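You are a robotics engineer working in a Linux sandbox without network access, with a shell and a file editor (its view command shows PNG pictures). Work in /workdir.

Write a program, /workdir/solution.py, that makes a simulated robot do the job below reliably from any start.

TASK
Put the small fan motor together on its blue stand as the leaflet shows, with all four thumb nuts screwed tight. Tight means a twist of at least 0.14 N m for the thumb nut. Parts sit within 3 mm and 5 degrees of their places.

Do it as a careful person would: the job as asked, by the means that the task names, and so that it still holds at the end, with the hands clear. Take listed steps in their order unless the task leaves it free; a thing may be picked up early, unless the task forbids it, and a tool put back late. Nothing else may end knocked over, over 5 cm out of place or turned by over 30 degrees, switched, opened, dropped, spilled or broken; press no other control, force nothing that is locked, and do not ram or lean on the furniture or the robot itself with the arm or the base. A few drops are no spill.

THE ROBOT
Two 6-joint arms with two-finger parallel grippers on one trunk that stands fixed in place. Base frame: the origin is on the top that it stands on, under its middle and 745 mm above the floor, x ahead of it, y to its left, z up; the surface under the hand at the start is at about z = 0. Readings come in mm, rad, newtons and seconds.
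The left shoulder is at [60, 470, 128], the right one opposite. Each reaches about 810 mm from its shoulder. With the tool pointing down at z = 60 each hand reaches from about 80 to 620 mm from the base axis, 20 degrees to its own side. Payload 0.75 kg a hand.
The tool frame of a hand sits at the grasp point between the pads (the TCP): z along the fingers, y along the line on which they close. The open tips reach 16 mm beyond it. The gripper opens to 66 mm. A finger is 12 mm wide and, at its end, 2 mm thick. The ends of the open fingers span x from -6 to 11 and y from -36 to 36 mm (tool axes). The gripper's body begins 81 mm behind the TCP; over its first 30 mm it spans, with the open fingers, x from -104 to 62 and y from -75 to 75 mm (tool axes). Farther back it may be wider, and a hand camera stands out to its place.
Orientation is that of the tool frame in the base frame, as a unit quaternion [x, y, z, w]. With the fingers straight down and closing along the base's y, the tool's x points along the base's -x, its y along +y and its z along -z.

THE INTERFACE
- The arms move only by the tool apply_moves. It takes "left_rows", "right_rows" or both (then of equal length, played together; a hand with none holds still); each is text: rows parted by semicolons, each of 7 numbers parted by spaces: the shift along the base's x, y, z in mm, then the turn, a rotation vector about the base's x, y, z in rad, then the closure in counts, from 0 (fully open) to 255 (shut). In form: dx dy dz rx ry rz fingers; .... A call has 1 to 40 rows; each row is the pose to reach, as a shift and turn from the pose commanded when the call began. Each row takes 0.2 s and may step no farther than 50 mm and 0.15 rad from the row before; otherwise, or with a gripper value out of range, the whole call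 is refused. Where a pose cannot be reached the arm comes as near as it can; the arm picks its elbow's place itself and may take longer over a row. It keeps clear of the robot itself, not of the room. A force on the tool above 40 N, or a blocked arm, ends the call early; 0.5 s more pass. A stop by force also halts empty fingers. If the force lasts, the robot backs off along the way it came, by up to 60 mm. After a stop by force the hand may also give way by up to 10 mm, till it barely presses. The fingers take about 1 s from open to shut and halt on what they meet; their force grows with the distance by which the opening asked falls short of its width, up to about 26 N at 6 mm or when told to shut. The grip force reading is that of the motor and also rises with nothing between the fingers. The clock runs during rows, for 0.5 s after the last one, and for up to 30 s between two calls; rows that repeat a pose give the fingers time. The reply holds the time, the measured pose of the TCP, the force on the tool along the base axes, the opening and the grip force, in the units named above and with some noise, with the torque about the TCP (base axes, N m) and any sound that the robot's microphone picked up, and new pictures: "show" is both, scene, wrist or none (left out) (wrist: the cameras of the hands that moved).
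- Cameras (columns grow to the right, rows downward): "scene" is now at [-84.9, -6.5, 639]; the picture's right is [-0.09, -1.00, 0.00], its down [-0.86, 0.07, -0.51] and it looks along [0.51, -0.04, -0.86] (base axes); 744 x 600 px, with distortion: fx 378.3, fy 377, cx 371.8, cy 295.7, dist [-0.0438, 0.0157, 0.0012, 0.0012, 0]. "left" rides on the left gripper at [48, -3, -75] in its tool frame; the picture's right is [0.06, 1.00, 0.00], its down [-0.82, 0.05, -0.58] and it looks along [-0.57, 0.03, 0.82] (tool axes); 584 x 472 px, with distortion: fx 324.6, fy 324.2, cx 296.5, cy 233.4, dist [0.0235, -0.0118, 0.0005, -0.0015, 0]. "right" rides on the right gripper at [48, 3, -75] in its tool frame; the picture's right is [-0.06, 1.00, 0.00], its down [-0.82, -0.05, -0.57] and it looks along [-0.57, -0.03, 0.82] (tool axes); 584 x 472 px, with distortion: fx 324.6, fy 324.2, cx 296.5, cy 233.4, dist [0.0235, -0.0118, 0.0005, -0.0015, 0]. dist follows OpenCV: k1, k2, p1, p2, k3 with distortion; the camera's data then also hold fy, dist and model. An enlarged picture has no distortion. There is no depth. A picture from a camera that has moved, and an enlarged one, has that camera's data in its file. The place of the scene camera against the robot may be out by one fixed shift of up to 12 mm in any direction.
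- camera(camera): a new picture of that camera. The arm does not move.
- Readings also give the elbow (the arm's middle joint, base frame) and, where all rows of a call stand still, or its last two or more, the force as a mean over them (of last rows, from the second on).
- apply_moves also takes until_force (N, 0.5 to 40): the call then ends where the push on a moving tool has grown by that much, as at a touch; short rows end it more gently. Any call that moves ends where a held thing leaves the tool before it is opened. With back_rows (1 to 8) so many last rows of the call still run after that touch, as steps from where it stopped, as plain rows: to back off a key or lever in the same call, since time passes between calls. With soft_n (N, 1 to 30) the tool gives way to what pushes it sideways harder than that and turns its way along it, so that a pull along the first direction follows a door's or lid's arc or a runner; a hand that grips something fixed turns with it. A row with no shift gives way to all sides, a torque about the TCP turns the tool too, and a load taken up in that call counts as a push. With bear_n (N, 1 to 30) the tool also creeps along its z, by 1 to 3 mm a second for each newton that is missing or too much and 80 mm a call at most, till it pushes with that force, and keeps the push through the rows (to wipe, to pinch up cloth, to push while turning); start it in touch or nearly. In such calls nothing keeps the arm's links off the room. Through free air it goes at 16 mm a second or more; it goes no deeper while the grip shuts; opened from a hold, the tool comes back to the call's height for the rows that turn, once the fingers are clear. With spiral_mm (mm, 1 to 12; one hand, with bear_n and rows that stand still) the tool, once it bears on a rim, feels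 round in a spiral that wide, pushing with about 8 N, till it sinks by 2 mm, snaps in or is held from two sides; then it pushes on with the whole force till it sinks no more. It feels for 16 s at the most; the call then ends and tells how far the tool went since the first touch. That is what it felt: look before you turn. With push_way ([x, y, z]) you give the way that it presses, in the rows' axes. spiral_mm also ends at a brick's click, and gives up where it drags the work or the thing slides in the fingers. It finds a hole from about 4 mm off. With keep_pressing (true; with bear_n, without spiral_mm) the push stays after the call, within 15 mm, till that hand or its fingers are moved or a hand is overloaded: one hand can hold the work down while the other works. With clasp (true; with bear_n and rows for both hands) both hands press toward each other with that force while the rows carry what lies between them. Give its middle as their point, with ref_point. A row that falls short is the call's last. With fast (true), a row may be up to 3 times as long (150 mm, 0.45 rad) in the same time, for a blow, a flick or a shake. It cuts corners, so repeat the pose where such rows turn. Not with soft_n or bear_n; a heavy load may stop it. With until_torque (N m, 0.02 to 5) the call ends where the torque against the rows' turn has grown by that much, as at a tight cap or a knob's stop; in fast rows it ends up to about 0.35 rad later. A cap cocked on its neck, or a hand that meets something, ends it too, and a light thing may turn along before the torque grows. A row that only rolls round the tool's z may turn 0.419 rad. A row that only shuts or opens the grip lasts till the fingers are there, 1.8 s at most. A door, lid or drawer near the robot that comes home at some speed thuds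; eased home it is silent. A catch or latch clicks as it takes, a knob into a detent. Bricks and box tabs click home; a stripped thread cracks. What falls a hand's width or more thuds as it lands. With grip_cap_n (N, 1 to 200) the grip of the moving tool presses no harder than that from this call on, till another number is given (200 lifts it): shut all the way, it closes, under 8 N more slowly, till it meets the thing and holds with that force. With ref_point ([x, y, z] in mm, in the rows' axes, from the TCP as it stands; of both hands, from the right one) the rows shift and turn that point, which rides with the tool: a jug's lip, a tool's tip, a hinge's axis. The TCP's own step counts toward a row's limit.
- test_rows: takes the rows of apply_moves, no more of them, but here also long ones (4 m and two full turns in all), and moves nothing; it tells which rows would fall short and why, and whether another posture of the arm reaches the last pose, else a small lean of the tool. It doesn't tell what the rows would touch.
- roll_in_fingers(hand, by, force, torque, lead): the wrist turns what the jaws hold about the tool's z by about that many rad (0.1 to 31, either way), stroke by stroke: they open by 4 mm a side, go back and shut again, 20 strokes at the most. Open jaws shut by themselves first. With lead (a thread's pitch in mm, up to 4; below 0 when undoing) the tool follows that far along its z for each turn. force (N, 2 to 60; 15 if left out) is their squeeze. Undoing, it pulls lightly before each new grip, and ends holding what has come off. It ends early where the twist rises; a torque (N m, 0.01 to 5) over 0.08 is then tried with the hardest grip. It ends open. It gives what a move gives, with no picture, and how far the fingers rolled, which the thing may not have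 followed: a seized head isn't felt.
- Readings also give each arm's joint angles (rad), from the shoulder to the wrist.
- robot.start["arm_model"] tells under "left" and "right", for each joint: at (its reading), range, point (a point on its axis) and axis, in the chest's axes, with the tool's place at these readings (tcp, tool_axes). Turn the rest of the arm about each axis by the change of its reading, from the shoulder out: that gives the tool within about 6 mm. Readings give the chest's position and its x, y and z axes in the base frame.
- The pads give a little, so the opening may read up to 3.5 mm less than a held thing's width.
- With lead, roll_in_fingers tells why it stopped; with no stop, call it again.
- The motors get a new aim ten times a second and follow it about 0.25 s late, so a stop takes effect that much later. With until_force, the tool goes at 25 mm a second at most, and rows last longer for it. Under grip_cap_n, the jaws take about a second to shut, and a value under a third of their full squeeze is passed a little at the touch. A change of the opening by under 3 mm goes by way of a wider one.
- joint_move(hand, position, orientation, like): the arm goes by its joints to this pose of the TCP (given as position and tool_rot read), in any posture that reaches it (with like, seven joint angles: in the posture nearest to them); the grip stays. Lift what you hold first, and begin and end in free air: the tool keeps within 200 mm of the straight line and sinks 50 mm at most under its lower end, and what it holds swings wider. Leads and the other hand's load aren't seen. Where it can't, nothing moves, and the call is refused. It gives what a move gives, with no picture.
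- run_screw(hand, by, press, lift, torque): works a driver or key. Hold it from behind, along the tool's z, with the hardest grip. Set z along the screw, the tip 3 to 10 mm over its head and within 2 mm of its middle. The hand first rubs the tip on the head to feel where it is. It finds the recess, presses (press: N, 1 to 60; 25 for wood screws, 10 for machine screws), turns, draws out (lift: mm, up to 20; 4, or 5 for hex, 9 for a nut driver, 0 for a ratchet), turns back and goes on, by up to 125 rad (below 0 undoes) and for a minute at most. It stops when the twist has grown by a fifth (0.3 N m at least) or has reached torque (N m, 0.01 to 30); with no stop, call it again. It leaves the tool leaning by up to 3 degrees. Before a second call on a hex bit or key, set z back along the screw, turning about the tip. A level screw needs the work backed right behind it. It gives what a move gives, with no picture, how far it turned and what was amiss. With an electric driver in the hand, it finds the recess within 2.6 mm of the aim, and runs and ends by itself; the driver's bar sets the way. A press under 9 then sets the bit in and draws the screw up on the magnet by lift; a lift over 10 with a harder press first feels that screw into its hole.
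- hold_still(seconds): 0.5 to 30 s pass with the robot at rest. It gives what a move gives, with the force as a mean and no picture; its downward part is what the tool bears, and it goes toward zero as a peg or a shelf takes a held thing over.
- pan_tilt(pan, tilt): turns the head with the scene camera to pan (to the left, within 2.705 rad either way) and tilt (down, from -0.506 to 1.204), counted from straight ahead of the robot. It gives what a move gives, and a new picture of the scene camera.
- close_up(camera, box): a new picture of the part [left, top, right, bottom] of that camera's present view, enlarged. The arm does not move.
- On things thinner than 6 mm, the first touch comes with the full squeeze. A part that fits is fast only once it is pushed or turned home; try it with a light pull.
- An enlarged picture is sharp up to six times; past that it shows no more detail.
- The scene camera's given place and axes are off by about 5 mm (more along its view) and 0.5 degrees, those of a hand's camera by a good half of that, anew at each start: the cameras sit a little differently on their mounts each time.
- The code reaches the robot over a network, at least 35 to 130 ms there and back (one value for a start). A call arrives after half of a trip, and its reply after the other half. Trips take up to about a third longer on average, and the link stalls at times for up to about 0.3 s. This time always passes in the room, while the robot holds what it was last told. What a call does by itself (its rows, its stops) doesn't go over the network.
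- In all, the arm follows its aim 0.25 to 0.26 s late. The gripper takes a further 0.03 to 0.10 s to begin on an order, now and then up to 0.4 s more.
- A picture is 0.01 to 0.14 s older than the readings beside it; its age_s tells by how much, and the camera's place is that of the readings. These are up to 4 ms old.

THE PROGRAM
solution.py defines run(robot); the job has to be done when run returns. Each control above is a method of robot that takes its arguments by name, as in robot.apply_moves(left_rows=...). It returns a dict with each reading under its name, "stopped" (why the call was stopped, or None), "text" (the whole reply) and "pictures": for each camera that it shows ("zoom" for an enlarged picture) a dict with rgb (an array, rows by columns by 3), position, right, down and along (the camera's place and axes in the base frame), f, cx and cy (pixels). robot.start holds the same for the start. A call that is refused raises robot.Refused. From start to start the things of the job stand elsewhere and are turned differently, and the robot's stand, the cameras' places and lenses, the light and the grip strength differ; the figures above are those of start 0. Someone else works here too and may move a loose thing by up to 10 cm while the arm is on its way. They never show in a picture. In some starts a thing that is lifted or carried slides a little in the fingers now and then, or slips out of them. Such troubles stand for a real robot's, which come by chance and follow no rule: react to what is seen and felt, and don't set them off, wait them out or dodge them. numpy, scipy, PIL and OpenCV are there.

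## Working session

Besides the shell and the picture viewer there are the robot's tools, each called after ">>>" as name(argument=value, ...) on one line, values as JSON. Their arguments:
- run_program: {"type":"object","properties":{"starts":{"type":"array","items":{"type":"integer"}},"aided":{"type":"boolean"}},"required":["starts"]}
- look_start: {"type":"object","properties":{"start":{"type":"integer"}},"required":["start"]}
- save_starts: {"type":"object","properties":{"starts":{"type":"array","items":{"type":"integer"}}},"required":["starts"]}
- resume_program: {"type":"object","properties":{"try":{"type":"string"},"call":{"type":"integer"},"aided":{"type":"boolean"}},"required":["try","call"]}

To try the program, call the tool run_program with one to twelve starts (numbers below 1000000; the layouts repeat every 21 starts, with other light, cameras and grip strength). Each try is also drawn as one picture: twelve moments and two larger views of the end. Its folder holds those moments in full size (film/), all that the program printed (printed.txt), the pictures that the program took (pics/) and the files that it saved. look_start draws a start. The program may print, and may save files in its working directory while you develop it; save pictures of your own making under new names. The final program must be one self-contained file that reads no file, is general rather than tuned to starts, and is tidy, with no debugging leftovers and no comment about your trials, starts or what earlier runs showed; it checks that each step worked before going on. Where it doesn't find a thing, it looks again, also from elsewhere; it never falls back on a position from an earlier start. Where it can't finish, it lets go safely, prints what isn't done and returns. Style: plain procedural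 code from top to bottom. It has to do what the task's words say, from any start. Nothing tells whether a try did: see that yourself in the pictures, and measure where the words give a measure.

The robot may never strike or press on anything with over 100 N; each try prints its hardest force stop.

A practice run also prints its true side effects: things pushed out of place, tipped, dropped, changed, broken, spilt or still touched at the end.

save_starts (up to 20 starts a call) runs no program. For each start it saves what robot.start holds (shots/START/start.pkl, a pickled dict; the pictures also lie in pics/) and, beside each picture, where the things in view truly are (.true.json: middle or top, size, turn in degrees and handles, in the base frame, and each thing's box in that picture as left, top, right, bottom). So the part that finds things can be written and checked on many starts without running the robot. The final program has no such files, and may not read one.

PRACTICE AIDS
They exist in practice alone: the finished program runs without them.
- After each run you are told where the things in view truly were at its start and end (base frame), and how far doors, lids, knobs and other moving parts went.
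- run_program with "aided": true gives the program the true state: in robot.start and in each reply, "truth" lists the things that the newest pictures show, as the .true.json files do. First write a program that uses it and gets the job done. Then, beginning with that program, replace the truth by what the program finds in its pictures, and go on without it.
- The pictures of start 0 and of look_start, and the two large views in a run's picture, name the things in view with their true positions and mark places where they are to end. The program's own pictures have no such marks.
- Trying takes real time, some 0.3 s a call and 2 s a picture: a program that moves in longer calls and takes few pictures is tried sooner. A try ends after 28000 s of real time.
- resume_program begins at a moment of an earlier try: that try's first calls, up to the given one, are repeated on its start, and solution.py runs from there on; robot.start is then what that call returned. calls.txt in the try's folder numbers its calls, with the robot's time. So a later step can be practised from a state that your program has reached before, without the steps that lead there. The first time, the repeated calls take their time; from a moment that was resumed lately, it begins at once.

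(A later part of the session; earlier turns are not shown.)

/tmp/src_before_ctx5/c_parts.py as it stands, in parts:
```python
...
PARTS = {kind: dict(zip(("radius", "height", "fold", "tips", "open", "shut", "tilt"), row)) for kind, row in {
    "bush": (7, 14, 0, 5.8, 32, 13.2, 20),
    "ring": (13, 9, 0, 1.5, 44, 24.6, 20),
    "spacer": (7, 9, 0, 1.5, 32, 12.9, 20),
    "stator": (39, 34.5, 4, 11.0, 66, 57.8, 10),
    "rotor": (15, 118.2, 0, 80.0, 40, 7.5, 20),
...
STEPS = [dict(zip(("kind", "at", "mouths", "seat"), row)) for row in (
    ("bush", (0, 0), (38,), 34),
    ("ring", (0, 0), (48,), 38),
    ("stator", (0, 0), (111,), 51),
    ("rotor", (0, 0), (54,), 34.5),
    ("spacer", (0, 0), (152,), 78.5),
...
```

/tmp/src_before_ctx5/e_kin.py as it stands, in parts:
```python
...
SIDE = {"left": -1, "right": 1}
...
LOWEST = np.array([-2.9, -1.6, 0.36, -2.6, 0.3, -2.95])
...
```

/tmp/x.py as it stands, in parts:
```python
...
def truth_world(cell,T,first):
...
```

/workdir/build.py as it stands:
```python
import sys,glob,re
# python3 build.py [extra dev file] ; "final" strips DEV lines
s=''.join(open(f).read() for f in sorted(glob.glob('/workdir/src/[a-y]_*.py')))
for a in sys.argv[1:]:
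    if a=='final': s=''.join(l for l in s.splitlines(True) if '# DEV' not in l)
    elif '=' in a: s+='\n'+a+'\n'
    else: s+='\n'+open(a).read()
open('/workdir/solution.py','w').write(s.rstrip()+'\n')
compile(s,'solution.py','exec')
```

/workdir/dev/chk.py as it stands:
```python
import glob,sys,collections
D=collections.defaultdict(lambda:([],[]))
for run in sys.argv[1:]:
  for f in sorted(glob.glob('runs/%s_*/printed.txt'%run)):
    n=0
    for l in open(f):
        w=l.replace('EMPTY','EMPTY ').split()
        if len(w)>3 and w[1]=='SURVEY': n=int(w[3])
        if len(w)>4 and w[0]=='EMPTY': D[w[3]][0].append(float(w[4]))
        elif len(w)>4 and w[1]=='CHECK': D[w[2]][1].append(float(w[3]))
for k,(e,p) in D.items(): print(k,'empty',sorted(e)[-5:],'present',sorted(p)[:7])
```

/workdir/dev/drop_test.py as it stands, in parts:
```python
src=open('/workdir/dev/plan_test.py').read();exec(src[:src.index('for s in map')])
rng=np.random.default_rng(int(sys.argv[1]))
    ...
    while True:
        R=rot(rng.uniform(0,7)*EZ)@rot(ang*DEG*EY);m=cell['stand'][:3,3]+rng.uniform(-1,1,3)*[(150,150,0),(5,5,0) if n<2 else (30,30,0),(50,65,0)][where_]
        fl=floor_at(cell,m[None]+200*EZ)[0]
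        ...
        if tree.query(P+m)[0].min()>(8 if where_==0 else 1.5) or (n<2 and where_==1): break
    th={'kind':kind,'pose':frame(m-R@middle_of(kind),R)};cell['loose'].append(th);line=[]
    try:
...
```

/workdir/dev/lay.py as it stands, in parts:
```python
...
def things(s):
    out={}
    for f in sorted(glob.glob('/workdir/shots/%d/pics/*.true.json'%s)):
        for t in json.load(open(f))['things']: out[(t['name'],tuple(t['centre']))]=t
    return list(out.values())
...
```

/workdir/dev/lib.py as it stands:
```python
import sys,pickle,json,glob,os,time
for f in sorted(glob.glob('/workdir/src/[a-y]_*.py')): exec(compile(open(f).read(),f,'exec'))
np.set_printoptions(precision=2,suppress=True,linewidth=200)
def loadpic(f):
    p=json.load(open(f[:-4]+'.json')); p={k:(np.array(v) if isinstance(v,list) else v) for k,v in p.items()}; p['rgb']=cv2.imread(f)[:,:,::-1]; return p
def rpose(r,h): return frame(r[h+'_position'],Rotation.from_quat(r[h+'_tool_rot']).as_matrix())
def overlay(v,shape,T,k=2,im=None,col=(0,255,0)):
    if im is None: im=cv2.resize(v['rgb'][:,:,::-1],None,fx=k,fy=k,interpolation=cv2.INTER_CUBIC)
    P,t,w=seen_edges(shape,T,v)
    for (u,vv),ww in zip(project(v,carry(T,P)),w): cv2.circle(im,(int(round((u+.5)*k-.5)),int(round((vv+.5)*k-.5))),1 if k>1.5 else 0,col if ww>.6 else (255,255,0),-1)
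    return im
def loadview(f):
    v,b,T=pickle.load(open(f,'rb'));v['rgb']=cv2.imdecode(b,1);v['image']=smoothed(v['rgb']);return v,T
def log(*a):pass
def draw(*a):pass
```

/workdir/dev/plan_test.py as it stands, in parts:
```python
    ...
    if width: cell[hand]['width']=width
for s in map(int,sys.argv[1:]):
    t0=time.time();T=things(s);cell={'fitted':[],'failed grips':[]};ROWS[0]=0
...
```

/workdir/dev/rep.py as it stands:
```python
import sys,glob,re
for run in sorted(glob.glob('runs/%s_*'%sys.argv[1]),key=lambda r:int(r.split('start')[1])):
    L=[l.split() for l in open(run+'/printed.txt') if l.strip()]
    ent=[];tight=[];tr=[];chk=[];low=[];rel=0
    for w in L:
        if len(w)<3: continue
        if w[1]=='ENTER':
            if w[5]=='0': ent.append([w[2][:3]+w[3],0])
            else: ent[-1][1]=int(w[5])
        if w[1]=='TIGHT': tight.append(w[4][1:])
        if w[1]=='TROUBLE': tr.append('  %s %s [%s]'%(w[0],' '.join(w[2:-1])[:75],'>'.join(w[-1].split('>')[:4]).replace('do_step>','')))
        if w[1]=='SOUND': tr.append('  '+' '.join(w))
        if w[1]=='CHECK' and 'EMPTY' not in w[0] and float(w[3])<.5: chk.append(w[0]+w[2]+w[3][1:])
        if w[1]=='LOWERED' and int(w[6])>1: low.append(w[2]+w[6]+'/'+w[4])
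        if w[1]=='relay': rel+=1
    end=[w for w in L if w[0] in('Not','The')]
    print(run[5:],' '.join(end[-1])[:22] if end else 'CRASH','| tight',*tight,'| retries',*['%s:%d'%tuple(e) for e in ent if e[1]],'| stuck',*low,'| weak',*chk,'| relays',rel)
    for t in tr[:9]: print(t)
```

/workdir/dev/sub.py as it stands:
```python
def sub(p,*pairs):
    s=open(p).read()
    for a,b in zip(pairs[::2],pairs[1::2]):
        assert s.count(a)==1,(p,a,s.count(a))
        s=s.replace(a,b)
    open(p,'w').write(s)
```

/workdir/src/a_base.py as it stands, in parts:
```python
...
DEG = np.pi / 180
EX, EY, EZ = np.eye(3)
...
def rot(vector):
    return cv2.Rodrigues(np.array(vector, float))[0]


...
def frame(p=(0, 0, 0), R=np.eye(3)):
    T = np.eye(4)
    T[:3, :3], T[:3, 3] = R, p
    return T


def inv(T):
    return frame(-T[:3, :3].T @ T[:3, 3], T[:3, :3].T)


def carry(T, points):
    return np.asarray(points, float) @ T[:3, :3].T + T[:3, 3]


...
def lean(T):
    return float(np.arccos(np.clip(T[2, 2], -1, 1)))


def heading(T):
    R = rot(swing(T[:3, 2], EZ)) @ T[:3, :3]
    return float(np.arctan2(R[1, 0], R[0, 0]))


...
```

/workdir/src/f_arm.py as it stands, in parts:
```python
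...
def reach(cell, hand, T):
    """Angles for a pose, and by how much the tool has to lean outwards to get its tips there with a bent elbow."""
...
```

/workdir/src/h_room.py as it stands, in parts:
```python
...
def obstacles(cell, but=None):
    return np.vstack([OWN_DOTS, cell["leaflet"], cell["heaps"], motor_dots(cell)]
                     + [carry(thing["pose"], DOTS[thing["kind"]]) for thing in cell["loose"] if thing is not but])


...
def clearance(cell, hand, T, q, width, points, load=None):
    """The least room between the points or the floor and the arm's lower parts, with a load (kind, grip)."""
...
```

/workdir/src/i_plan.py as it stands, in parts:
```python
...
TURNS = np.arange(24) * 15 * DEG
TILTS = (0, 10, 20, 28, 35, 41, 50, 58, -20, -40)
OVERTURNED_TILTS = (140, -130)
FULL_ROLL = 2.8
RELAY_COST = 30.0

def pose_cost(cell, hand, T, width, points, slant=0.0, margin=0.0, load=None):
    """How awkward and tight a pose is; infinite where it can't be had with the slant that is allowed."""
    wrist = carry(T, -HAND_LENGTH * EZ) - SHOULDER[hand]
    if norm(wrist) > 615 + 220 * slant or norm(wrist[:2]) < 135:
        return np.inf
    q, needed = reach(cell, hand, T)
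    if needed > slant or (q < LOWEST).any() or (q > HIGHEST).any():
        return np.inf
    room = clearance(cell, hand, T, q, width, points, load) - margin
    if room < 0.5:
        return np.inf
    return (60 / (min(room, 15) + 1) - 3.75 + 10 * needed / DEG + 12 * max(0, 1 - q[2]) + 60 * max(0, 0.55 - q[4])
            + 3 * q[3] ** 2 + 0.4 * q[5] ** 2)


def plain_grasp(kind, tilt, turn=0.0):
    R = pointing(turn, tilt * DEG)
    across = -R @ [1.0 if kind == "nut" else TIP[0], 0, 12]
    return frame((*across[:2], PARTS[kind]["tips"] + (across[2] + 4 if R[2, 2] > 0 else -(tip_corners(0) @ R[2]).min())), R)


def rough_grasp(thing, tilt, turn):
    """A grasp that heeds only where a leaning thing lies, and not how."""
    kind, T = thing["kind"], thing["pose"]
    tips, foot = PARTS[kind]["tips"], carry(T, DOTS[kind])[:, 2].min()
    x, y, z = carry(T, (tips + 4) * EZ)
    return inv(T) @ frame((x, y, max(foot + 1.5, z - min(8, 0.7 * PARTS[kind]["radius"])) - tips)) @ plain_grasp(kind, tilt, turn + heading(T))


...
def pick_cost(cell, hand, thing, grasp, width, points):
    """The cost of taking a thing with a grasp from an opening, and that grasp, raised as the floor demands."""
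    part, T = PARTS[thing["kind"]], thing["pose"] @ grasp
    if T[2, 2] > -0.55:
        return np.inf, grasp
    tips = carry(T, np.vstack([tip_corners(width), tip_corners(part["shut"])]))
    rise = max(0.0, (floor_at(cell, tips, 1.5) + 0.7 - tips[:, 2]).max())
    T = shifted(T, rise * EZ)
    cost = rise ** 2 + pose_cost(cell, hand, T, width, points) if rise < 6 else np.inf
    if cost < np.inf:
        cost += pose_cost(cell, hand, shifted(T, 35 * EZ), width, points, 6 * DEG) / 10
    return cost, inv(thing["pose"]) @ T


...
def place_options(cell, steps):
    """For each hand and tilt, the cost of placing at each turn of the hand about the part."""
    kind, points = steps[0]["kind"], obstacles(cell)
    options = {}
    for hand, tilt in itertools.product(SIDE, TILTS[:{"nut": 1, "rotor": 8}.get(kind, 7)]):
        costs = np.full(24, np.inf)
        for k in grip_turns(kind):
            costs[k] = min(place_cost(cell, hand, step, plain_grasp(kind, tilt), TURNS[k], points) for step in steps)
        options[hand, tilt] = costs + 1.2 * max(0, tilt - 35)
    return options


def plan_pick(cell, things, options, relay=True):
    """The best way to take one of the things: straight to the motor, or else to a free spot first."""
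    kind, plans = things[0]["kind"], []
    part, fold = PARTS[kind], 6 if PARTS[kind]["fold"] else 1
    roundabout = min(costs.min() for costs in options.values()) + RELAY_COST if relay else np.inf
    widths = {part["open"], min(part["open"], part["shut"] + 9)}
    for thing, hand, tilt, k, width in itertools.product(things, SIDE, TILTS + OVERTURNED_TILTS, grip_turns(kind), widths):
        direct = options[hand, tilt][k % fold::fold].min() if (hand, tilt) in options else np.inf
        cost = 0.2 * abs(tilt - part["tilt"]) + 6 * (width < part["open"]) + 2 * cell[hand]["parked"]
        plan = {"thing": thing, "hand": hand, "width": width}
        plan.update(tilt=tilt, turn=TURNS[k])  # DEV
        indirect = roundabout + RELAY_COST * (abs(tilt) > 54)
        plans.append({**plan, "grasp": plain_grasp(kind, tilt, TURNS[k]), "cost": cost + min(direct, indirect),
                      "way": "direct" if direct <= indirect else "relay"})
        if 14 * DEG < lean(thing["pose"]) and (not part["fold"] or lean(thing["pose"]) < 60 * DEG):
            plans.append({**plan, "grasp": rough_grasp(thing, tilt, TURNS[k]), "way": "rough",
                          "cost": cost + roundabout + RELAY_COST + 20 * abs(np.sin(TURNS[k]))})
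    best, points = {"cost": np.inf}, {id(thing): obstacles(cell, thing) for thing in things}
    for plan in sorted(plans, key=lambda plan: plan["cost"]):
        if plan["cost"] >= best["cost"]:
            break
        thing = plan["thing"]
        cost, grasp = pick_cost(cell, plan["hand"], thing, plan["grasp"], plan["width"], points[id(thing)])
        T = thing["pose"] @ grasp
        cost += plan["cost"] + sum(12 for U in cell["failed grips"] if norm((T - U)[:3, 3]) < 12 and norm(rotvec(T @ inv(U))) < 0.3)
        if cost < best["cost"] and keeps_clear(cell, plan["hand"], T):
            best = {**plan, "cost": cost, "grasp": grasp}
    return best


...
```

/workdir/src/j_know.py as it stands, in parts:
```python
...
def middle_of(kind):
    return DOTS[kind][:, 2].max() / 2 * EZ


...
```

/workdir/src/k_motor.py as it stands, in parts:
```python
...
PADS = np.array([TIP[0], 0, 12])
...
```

```bash
cd /workdir && cat > /tmp/e5.py <<'E'
exec(open('dev/sub.py').read())
sub('src/i_plan.py','OVERTURNED_TILTS = (140, -130)','OVERTURNED_TILTS = (90, -90, 140, -130)','if R[2, 2] > 0 else','if abs(tilt) > 60 else',
'''if 14 * DEG < lean(thing["pose"]) and (not part["fold"] or lean(thing["pose"]) < 60 * DEG):''','''if 14 < lean(thing["pose"]) / DEG < (60 if part["fold"] else 120):''','20 * abs(np.sin','40 * abs(np.sin')
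E
python3 /tmp/e5.py; cat > /tmp/a.py <<'E'
src=open('/workdir/dev/plan_test.py').read();exec(src[:src.index('for s in map')])
cell={'fitted':[],'failed grips':[]};truth_world(cell,things(5),True)
for h in SIDE: cell[h]={'errors':np.zeros(15),'parked':True}
pts=obstacles(cell)
for w in (22.2,19):
 for tilt in (20,28,35,41,50):
  row=[]
  for turn in range(-75,-10,5):
    T=cell['stand']@frame((0,0,35))@plain_grasp('bush',tilt,turn*DEG);q,sl=reach(cell,'left',T)
    row.append('%4.1f%s'%(clearance(cell,'left',T,q,w,pts),'!' if sl or (q<LOWEST).any() else ' '))
  print(w,tilt,*row)
E
python3 /tmp/a.py
```

```text
22.2 20 -10.1  -9.6  -8.5  -7.6  -6.9  -6.5  -6.4  -6.5  -6.9  -7.6  -8.5  -9.6  -10.3 
22.2 28 -10.2  -9.6  -8.5  -6.6  -5.6  -3.5  -1.2  -3.1  -4.5  -7.2  -8.5  -9.6  -10.3 
22.2 35 -9.8  -7.7  -5.2  -3.5  -0.8   1.3   2.5   0.8  -1.5  -3.2  -5.9  -7.9  -9.9 
22.2 41 -6.0  -3.8  -1.9! -0.2!  2.3!  3.5!  3.5!  3.5!  1.3  -0.2  -2.3  -4.7  -7.0 
22.2 50 -5.8  -4.4  -1.6!  1.3!  3.6!  3.6!  3.6!  3.6!  3.6   1.3  -1.6  -4.4  -5.8 
19 20 -9.3  -8.0  -6.9  -6.0  -5.3  -4.9  -4.8  -4.9  -5.3  -6.0  -6.9  -8.0  -9.3 
19 28 -9.3  -8.0  -6.9  -6.0  -4.0  -3.1  -0.8  -2.3  -4.5  -6.0  -6.9  -8.0  -9.3 
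19 35 -8.7  -7.2  -4.8  -2.5  -0.6   1.9   2.3   1.2  -0.5  -3.0  -4.6  -6.4  -8.4 
19 41 -5.6  -3.2  -1.2!  0.5!  2.5!  2.3!  2.4!  2.6!  2.3   0.2  -1.7  -4.2  -6.4 
19 50 -6.1  -5.0  -3.2! -0.2!  2.6!  2.3!  2.5!  2.6!  2.3  -0.2  -3.2  -5.0  -5.9 
```

```bash
cd /workdir && cat > /tmp/e6.py <<'E'
exec(open('dev/sub.py').read())
sub('src/i_plan.py','slant=0.0, margin=0.0, load=None):','slant=0.0, margin=0.0, graze=0.0):',
'''it can't be had with the slant that is allowed."""''','''it can't be had with the slant and graze that are allowed."""''',
'''width, points, load) - margin
    if room < 0.5:
        return np.inf
    return (60 / (min(room, 15) + 1) - 3.75 + 10 * needed / DEG + 12 * max(0, 1 - q[2]) + 60 * max(0, 0.55 - q[4])
            + 3 * q[3] ** 2 + 0.4 * q[5] ** 2)
''','''width, points) - margin
    if room < 0.5 - graze:
        return np.inf
    return (60 / (np.clip(room, 0.5, 15) + 1) - 3.75 + 60 * max(0, 0.5 - room) + 10 * needed / DEG + 12 * max(0, 1 - q[2])
            + 60 * max(0, 0.55 - q[4]) + 3 * q[3] ** 2 + 0.4 * q[5] ** 2)
''','pose_cost(cell, hand, T, width, points) if rise','pose_cost(cell, hand, T, width, points, graze=2.5) if rise','width, points, 6 * DEG) / 10','width, points, 6 * DEG, graze=2.5) / 10',
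'plain_grasp(kind, tilt, turn + heading(T))','plain_grasp(kind, tilt, turn)',
'''            plans.append({**plan, "grasp": rough_grasp(thing, tilt, TURNS[k]), "way": "rough",
                          "cost": cost + roundabout + RELAY_COST + 40 * abs(np.sin(TURNS[k]))})
''','''            grasp = rough_grasp(thing, tilt, TURNS[k] + heading(thing["pose"] if part["fold"] else cell["stand"]))
            plans.append({**plan, "grasp": grasp, "cost": cost + roundabout + RELAY_COST * (2 + abs(grasp[2, 1])), "way": "rough"})
''')
sub('dev/drop_test.py','[(150,150,0),','[(80,200,0),')
E
python3 /tmp/e6.py; python3 dev/drop_test.py 1 nutflip nutflipM nutlieM rotor stator > /tmp/p1.txt 2>&1 & python3 dev/drop_test.py 0 bushM bushM ringM bush2M bushT > /tmp/p2.txt 2>&1; wait; cat /tmp/p1.txt /tmp/p2.txt
```

```text
nutflip 11s re140>re28>di0 | re140>re35>di0 | re140>re35>di0 | re140>re35>di0 | re140>re28>di0 | re140>re35>di0
nutflipM 13s re140>re28>di0 | re140>re28>di0 | re140>re28>di0 | re140>re35>di0 | re140>re35>di0 | re140>re35>di0
nutlieM 8s re28>di0 | re20>di0 | re28>di0 | re50>di0 | re35>di0 | re50>di0
rotor 4s di58 | di50 | di58 | di50 | re90>di41 | di50
stator 1s di50 | re90>di50 | re90>di41 | re90>di41 | re90>di50 | di41
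bushM 3s di35 | NOPLAN[ 1.  2. 47.] | di35 | NOPLAN[-3.  4. 47.] | NOPLAN[-5. -4. 47.] | NOPLAN[ 1. -1. 47.]
bushM 2s NOPLAN[ 2.  2. 47.] | NOPLAN[ 2.  0. 47.] | NOPLAN[ 4. -1. 47.] | di35 | NOPLAN[ 1. -4. 47.] | NOPLAN[-3.  4. 47.]
ringM 5s re28>di41 | di35 | di41 | di35 | di35 | NOPLAN[ 4. -0. 47.]
bush2M 8s ro20>di50 | ro20>di50 | ro20>di50 | di35 | re90>di50 | di35
bushT 7s re-40>di35 | re90>di50 | di50 | di41 | re90>di50 | re90>re50>di35
```

```bash
cd /workdir && cat > /tmp/a.py <<'E'
src=open('/workdir/dev/plan_test.py').read();exec(src[:src.index('for s in map')])
cell={'fitted':[],'failed grips':[]};truth_world(cell,things(5),True)
for h in SIDE: cell[h]={'errors':np.zeros(15),'parked':True}
pts=obstacles(cell);R=rot(1.0*EZ)@rot(54*DEG*EY);th={'kind':'bush','pose':frame(carry(cell['stand'],[1,-1,45])-R@middle_of('bush'),R)}
for h,turn in (('left',-45),('right',45)):
  for tilt in (28,35,41):
    g=rough_grasp(th,tilt,turn*DEG);T=th['pose']@g;q,sl=reach(cell,h,T)
    print(h,tilt,carry(inv(cell['stand'])@T,PADS),q,sl,clearance(cell,h,T,q,22.2,pts),pick_cost(cell,h,th,g,22.2,pts)[0])
E
python3 /tmp/a.py; grep -n "rough" src/i_plan.py
```

```text
left 28 [ 2.2  0.9 48. ] [ 1.   0.3  1.8 -0.2  0.6  0.3] 0.0 -2.2441117983120593 inf
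left 35 [ 2.2  0.9 48.2] [ 1.   0.3  1.9 -0.3  0.4  0.4] 0.0 2.382143677884897 26.36203213085595
left 41 [ 2.2  0.9 48.3] [ 1.   0.2  2.  -0.6  0.2  0.8] 0.0 3.088567267158062 inf
right 28 [ 2.2  0.9 48. ] [ 1.1  0.7  1.2 -0.2  0.9  0.4] 0.0 -2.46958910994838 inf
right 35 [ 2.2  0.9 48.2] [ 1.1  0.6  1.3 -0.3  0.7  0.6] 0.0 0.7530255532707262 31.784351507999734
right 41 [ 2.2  0.9 48.3] [ 1.2  0.6  1.4 -0.5  0.5  0.7] 0.0 3.1422118636605685 14.934899074080159
32:def rough_grasp(thing, tilt, turn):
105:            grasp = rough_grasp(thing, tilt, TURNS[k] + heading(thing["pose"] if part["fold"] else cell["stand"]))
106:            plans.append({**plan, "grasp": grasp, "cost": cost + roundabout + RELAY_COST * (2 + abs(grasp[2, 1])), "way": "rough"})
```

```bash
cd /workdir && cat >> /tmp/a.py <<'E'
cell['loose'].append(th)
for z in (45,47.5):
  th['pose']=frame(carry(cell['stand'],[1,-1,z])-R@middle_of('bush'),R)
  p=plan_pick(cell,[th],place_options(cell,STEPS[:1]));print({k:v for k,v in p.items() if k not in('thing','grasp')})
E
python3 /tmp/a.py | tail -2; sed -n 92,118p src/i_plan.py
```

```text
{'hand': 'left', 'width': 22.2, 'tilt': 35, 'turn': np.float64(0.2617993877991494), 'cost': np.float64(79.47953468750607), 'way': 'direct'}
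{'cost': inf}
    kind, plans = things[0]["kind"], []
    part, fold = PARTS[kind], 6 if PARTS[kind]["fold"] else 1
    roundabout = min(costs.min() for costs in options.values()) + RELAY_COST if relay else np.inf
    widths = {part["open"], min(part["open"], part["shut"] + 9)}
    for thing, hand, tilt, k, width in itertools.product(things, SIDE, TILTS + OVERTURNED_TILTS, grip_turns(kind), widths):
        direct = options[hand, tilt][k % fold::fold].min() if (hand, tilt) in options else np.inf
        cost = 0.2 * abs(tilt - part["tilt"]) + 6 * (width < part["open"]) + 2 * cell[hand]["parked"]
        plan = {"thing": thing, "hand": hand, "width": width}
        plan.update(tilt=tilt, turn=TURNS[k])  # DEV
        indirect = roundabout + RELAY_COST * (abs(tilt) > 54)
        plans.append({**plan, "grasp": plain_grasp(kind, tilt, TURNS[k]), "cost": cost + min(direct, indirect),
                      "way": "direct" if direct <= indirect else "relay"})
        if 14 < lean(thing["pose"]) / DEG < (60 if part["fold"] else 120):
            grasp = rough_grasp(thing, tilt, TURNS[k] + heading(thing["pose"] if part["fold"] else cell["stand"]))
            plans.append({**plan, "grasp": grasp, "cost": cost + roundabout + RELAY_COST * (2 + abs(grasp[2, 1])), "way": "rough"})
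    best, points = {"cost": np.inf}, {id(thing): obstacles(cell, thing) for thing in things}
    for plan in sorted(plans, key=lambda plan: plan["cost"]):
        if plan["cost"] >= best["cost"]:
            break
        thing = plan["thing"]
        cost, grasp = pick_cost(cell, plan["hand"], thing, plan["grasp"], plan["width"], points[id(thing)])
        T = thing["pose"] @ grasp
        cost += plan["cost"] + sum(12 for U in cell["failed grips"] if norm((T - U)[:3, 3]) < 12 and norm(rotvec(T @ inv(U))) < 0.3)
        if cost < best["cost"] and keeps_clear(cell, plan["hand"], T):
            best = {**plan, "cost": cost, "grasp": grasp}
    return best
```

```bash
cd /workdir && cat >> /tmp/a.py <<'E'
for h,turn in (('left',-45),('right',45)):
  for tilt in (35,41):
    g=rough_grasp(th,tilt,turn*DEG);T=th['pose']@g;q,sl=reach(cell,h,T)
    print(h,tilt,clearance(cell,h,T,q,22.2,pts),pick_cost(cell,h,th,g,22.2,obstacles(cell,th))[0],lean(th['pose'])/DEG,heading(cell['stand']))
E
python3 /tmp/a.py | tail -4; python3 -c "
exec(open('/workdir/dev/lib.py').read());print(PARTS['bush'])"; sed -n 56,72p src/i_plan.py
```

```text
left 35 1.741552543708333 29.68526497128581 54.0 0.0
left 41 4.244110334834721 inf 54.0 0.0
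right 35 1.599601337490368 20.45838452192031 54.0 0.0
right 41 4.109495604581606 11.71928729875996 54.0 0.0
{'radius': 7, 'height': 14, 'fold': 0, 'tips': 5.8, 'open': 32, 'shut': 13.2, 'tilt': 20}
            cost += pose_cost(cell, hand, T, PARTS[kind]["shut"] + spread, above, DEG)
    return cost


def pick_cost(cell, hand, thing, grasp, width, points):
    """The cost of taking a thing with a grasp from an opening, and that grasp, raised as the floor demands."""
    part, T = PARTS[thing["kind"]], thing["pose"] @ grasp
    if T[2, 2] > -0.55:
        return np.inf, grasp
    tips = carry(T, np.vstack([tip_corners(width), tip_corners(part["shut"])]))
    rise = max(0.0, (floor_at(cell, tips, 1.5) + 0.7 - tips[:, 2]).max())
    T = shifted(T, rise * EZ)
    cost = rise ** 2 + pose_cost(cell, hand, T, width, points, graze=2.5) if rise < 6 else np.inf
    if cost < np.inf:
        cost += pose_cost(cell, hand, shifted(T, 35 * EZ), width, points, 6 * DEG, graze=2.5) / 10
    return cost, inv(thing["pose"]) @ T
```

```bash
cd /workdir && cat > /tmp/e7.py <<'E'
exec(open('dev/sub.py').read())
sub('src/i_plan.py','''    kind, points = steps[0]["kind"], obstacles(cell)
    options = {}
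''','''    points = obstacles(cell, but=next((thing for thing in cell["loose"] if thing.get("on motor")), None))
    kind, options = steps[0]["kind"], {}
''','''    for hand, tilt in itertools.product(SIDE, TILTS[:{"nut": 1, "rotor": 8}.get(kind, 7)]):
''','''    for hand, tilt in itertools.product(SIDE, [t for t in TILTS if 0 <= t <= {"nut": 0, "rotor": 58}.get(kind, 50)]):
''')
sub('dev/drop_test.py',"R)};cell['loose'].append(th);line=[]","R),'on motor':where_==1};cell['loose'].append(th);line=[]")
E
python3 /tmp/e7.py; python3 dev/drop_test.py 0 bushM bushM ringM; python3 build.py dev/z.py MAXT=9 STOP=1
```

```text
bushM 7s di41 | re90>di50 | di35 | di41 | ro35>di35 | re90>di50
bushM 7s re90>di50 | di35 | re90>re50>di35 | di35 | re90>di50 | re10>di35
ringM 5s re28>di41 | di41 | di41 | di41 | di35 | re20>di41
```

```bash
cd /workdir && python3 build.py dev/z.py MAXT=6 STOP=3
```

```text
(no output)
```

>>> run_program(starts=[2,5,6], aided=true)

```text
start 2: the program ran to its end; ended at 283 s after 222 calls; force stops 0; side effects: none; picture: runs/030_start2/film.png
truly, at the start (base frame, mm): bronze bush middle [471.0, -70.0, 16.0], turned -131.0 degrees; felt oil ring middle [401.0, 188.0, 14.0], turned 92.0 degrees; bronze bush middle [442.0, -150.0, 16.0], turned 85.0 degrees; felt oil ring middle [333.0, -84.0, 14.0], turned 41.0 degrees; copper wound stator middle [154.0, 331.0, 17.0], turned -179.0 degrees; rotor middle [188.0, -15.0, 59.0], turned -79.0 degrees; shaft spacer middle [481.0, 29.0, 14.0], turned -13.0 degrees; end bell middle [209.0, 203.0, 14.0], turned -5.0 degrees; round vented cover middle [433.0, -287.0, 20.0], turned -80.0 degrees; thumb nut middle [446.0, 24.0, 20.0], turned 136.0 degrees; thumb nut middle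 [269.0, -17.0, 20.0], turned 54.0 degrees; thumb nut middle [410.0, -120.0, 20.0], turned 1.0 degrees; thumb nut middle [139.0, 37.0, 11.0], turned -141.0 degrees; motor stand middle [353.0, 20.0, 68.0], turned -90.0 degrees; motor parts board middle [363.0, 20.0, 13.0], turned -90.0 degrees; motor leaflet middle [627.0, 38.0, 133.0], turned -91.0 degrees
truly, at the end (base frame, mm): felt oil ring middle [353.0, 21.0, 52.0], turned 120.0 degrees; bronze bush middle [442.0, -150.0, 16.0], turned 85.0 degrees; felt oil ring middle [333.0, -84.0, 14.0], turned 41.0 degrees; copper wound stator middle [353.0, 21.0, 77.0], turned 0.0 degrees; rotor middle [188.0, -15.0, 59.0], turned -79.0 degrees; shaft spacer middle [481.0, 29.0, 14.0], turned -13.0 degrees; end bell middle [209.0, 203.0, 14.0], turned -5.0 degrees; round vented cover middle [433.0, -287.0, 20.0], turned -80.0 degrees; thumb nut middle [446.0, 24.0, 20.0], turned 136.0 degrees; thumb nut middle [269.0, -17.0, 20.0], turned 54.0 degrees; thumb nut middle [410.0, -120.0, 20.0], turned 1.0 degrees; thumb nut middle [139.0, 37.0, 11.0], turned -141.0 degrees; yellow t-shirt middle [311.0, 558.0, 32.0], its own corners (two of the hem, then the upper outer ends) [[290.0, 615.0, 1.0], [337.0, 565.0, 1.0], [301.0, 452.0, 4.0], [275.0, 530.0, 1.0]], the middle of its top edge [278.0, 543.0, 59.0], 18% lying open

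start 5: the program ran to its end; ended at 226 s after 193 calls; force stops 0; side effects: none; picture: runs/030_start5/film.png
truly, at the start (base frame, mm): bronze bush middle [169.0, 144.0, 7.0], turned -13.0 degrees; felt oil ring middle [245.0, -4.0, 14.0], turned -105.0 degrees; bronze bush middle [281.0, 307.0, 16.0], turned -161.0 degrees; felt oil ring middle [364.0, 195.0, 14.0], turned 46.0 degrees; copper wound stator middle [371.0, 435.0, 17.0], turned -35.0 degrees; rotor middle [462.0, 26.0, 68.0], turned 63.0 degrees; shaft spacer middle [208.0, 365.0, 5.0], turned -4.0 degrees; end bell middle [249.0, 194.0, 18.0], turned -110.0 degrees; round vented cover middle [330.0, -249.0, 19.0], turned -68.0 degrees; thumb nut middle [164.0, -133.0, 11.0], turned -5.0 degrees; thumb nut middle [418.0, -279.0, 11.0], turned 118.0 degrees; thumb nut middle [485.0, 118.0, 20.0], turned -167.0 degrees; thumb nut middle [160.0, -56.0, 11.0], turned -77.0 degrees; motor stand middle [353.0, 70.0, 68.0], turned -90.0 degrees; motor parts board middle [363.0, 70.0, 13.0], turned -90.0 degrees; motor leaflet middle [622.0, 29.0, 133.0], turned -93.0 degrees
truly, at the end (base frame, mm): felt oil ring middle [245.0, -4.0, 14.0], turned -105.0 degrees; bronze bush middle [281.0, 307.0, 16.0], turned -162.0 degrees; felt oil ring middle [353.0, 71.0, 52.0], turned 75.0 degrees; copper wound stator middle [353.0, 70.0, 77.0], turned -90.0 degrees; rotor middle [462.0, 26.0, 68.0], turned 63.0 degrees; shaft spacer middle [208.0, 365.0, 5.0], turned -4.0 degrees; end bell middle [249.0, 194.0, 18.0], turned -110.0 degrees; round vented cover middle [330.0, -249.0, 19.0], turned -68.0 degrees; thumb nut middle [164.0, -133.0, 11.0], turned -5.0 degrees; thumb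 nut middle [418.0, -279.0, 11.0], turned 118.0 degrees; thumb nut middle [485.0, 118.0, 20.0], turned -167.0 degrees; thumb nut middle [160.0, -56.0, 11.0], turned -77.0 degrees; yellow t-shirt middle [311.0, 608.0, 32.0], its own corners (two of the hem, then the upper outer ends) [[290.0, 665.0, 1.0], [337.0, 615.0, 1.0], [301.0, 502.0, 4.0], [275.0, 580.0, 1.0]], the middle of its top edge [278.0, 593.0, 59.0], 18% lying open

start 6: the program ran to its end; ended at 247 s after 200 calls; force stops 0; side effects: none; picture: runs/030_start6/film.png
truly, at the start (base frame, mm): bronze bush middle [460.0, 91.0, 16.0], turned 20.0 degrees; felt oil ring middle [171.0, -59.0, 5.0], turned -4.0 degrees; bronze bush middle [178.0, 361.0, 7.0], turned 10.0 degrees; felt oil ring middle [413.0, 406.0, 5.0], turned 84.0 degrees; copper wound stator middle [374.0, 166.0, 26.0], turned 80.0 degrees; rotor middle [403.0, -157.0, 68.0], turned 0.0 degrees; shaft spacer middle [242.0, 11.0, 14.0], turned 105.0 degrees; end bell middle [218.0, 217.0, 14.0], turned 3.0 degrees; round vented cover middle [335.0, -287.0, 22.0], turned -145.0 degrees; thumb nut middle [444.0, -66.0, 20.0], turned 63.0 degrees; thumb nut middle [476.0, -237.0, 20.0], turned 24.0 degrees; thumb nut middle [182.0, 29.0, 11.0], turned 130.0 degrees; thumb nut middle [486.0, 42.0, 20.0], turned -147.0 degrees; motor stand middle [353.0, 20.0, 68.0], turned -90.0 degrees; motor parts board middle [363.0, 20.0, 13.0], turned -90.0 degrees; motor leaflet middle [619.0, -30.0, 133.0], turned -88.0 degrees
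truly, at the end (base frame, mm): bronze bush middle [353.0, 20.0, 50.0], turned 55.0 degrees; felt oil ring middle [171.0, -59.0, 5.0], turned -4.0 degrees; bronze bush middle [178.0, 361.0, 7.0], turned 10.0 degrees; felt oil ring middle [353.0, 21.0, 52.0], turned -155.0 degrees; copper wound stator middle [353.0, 20.0, 77.0], turned 0.0 degrees; rotor middle [403.0, -157.0, 68.0], turned 0.0 degrees; shaft spacer middle [242.0, 11.0, 14.0], turned 105.0 degrees; end bell middle [218.0, 217.0, 14.0], turned 3.0 degrees; round vented cover middle [335.0, -287.0, 22.0], turned -145.0 degrees; thumb nut middle [444.0, -66.0, 20.0], turned 63.0 degrees; thumb nut middle [476.0, -237.0, 20.0], turned 24.0 degrees; thumb nut middle [182.0, 29.0, 11.0], turned 130.0 degrees; thumb nut middle [486.0, 42.0, 20.0], turned -147.0 degrees; yellow t-shirt middle [311.0, 558.0, 32.0], its own corners (two of the hem, then the upper outer ends) [[290.0, 615.0, 1.0], [337.0, 565.0, 1.0], [301.0, 452.0, 4.0], [275.0, 530.0, 1.0]], the middle of its top edge [278.0, 543.0, 59.0], 18% lying open
```

```bash
cd /workdir && python3 dev/rep.py 030; python3 build.py dev/z.py MAXT=9
```

```text
030_start2 Not done: rotor, space | tight | retries | stuck | weak | relays 0
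030_start5 Not done: rotor, space | tight | retries | stuck | weak | relays 0
030_start6 Not done: rotor, space | tight | retries | stuck | weak | relays 0
```

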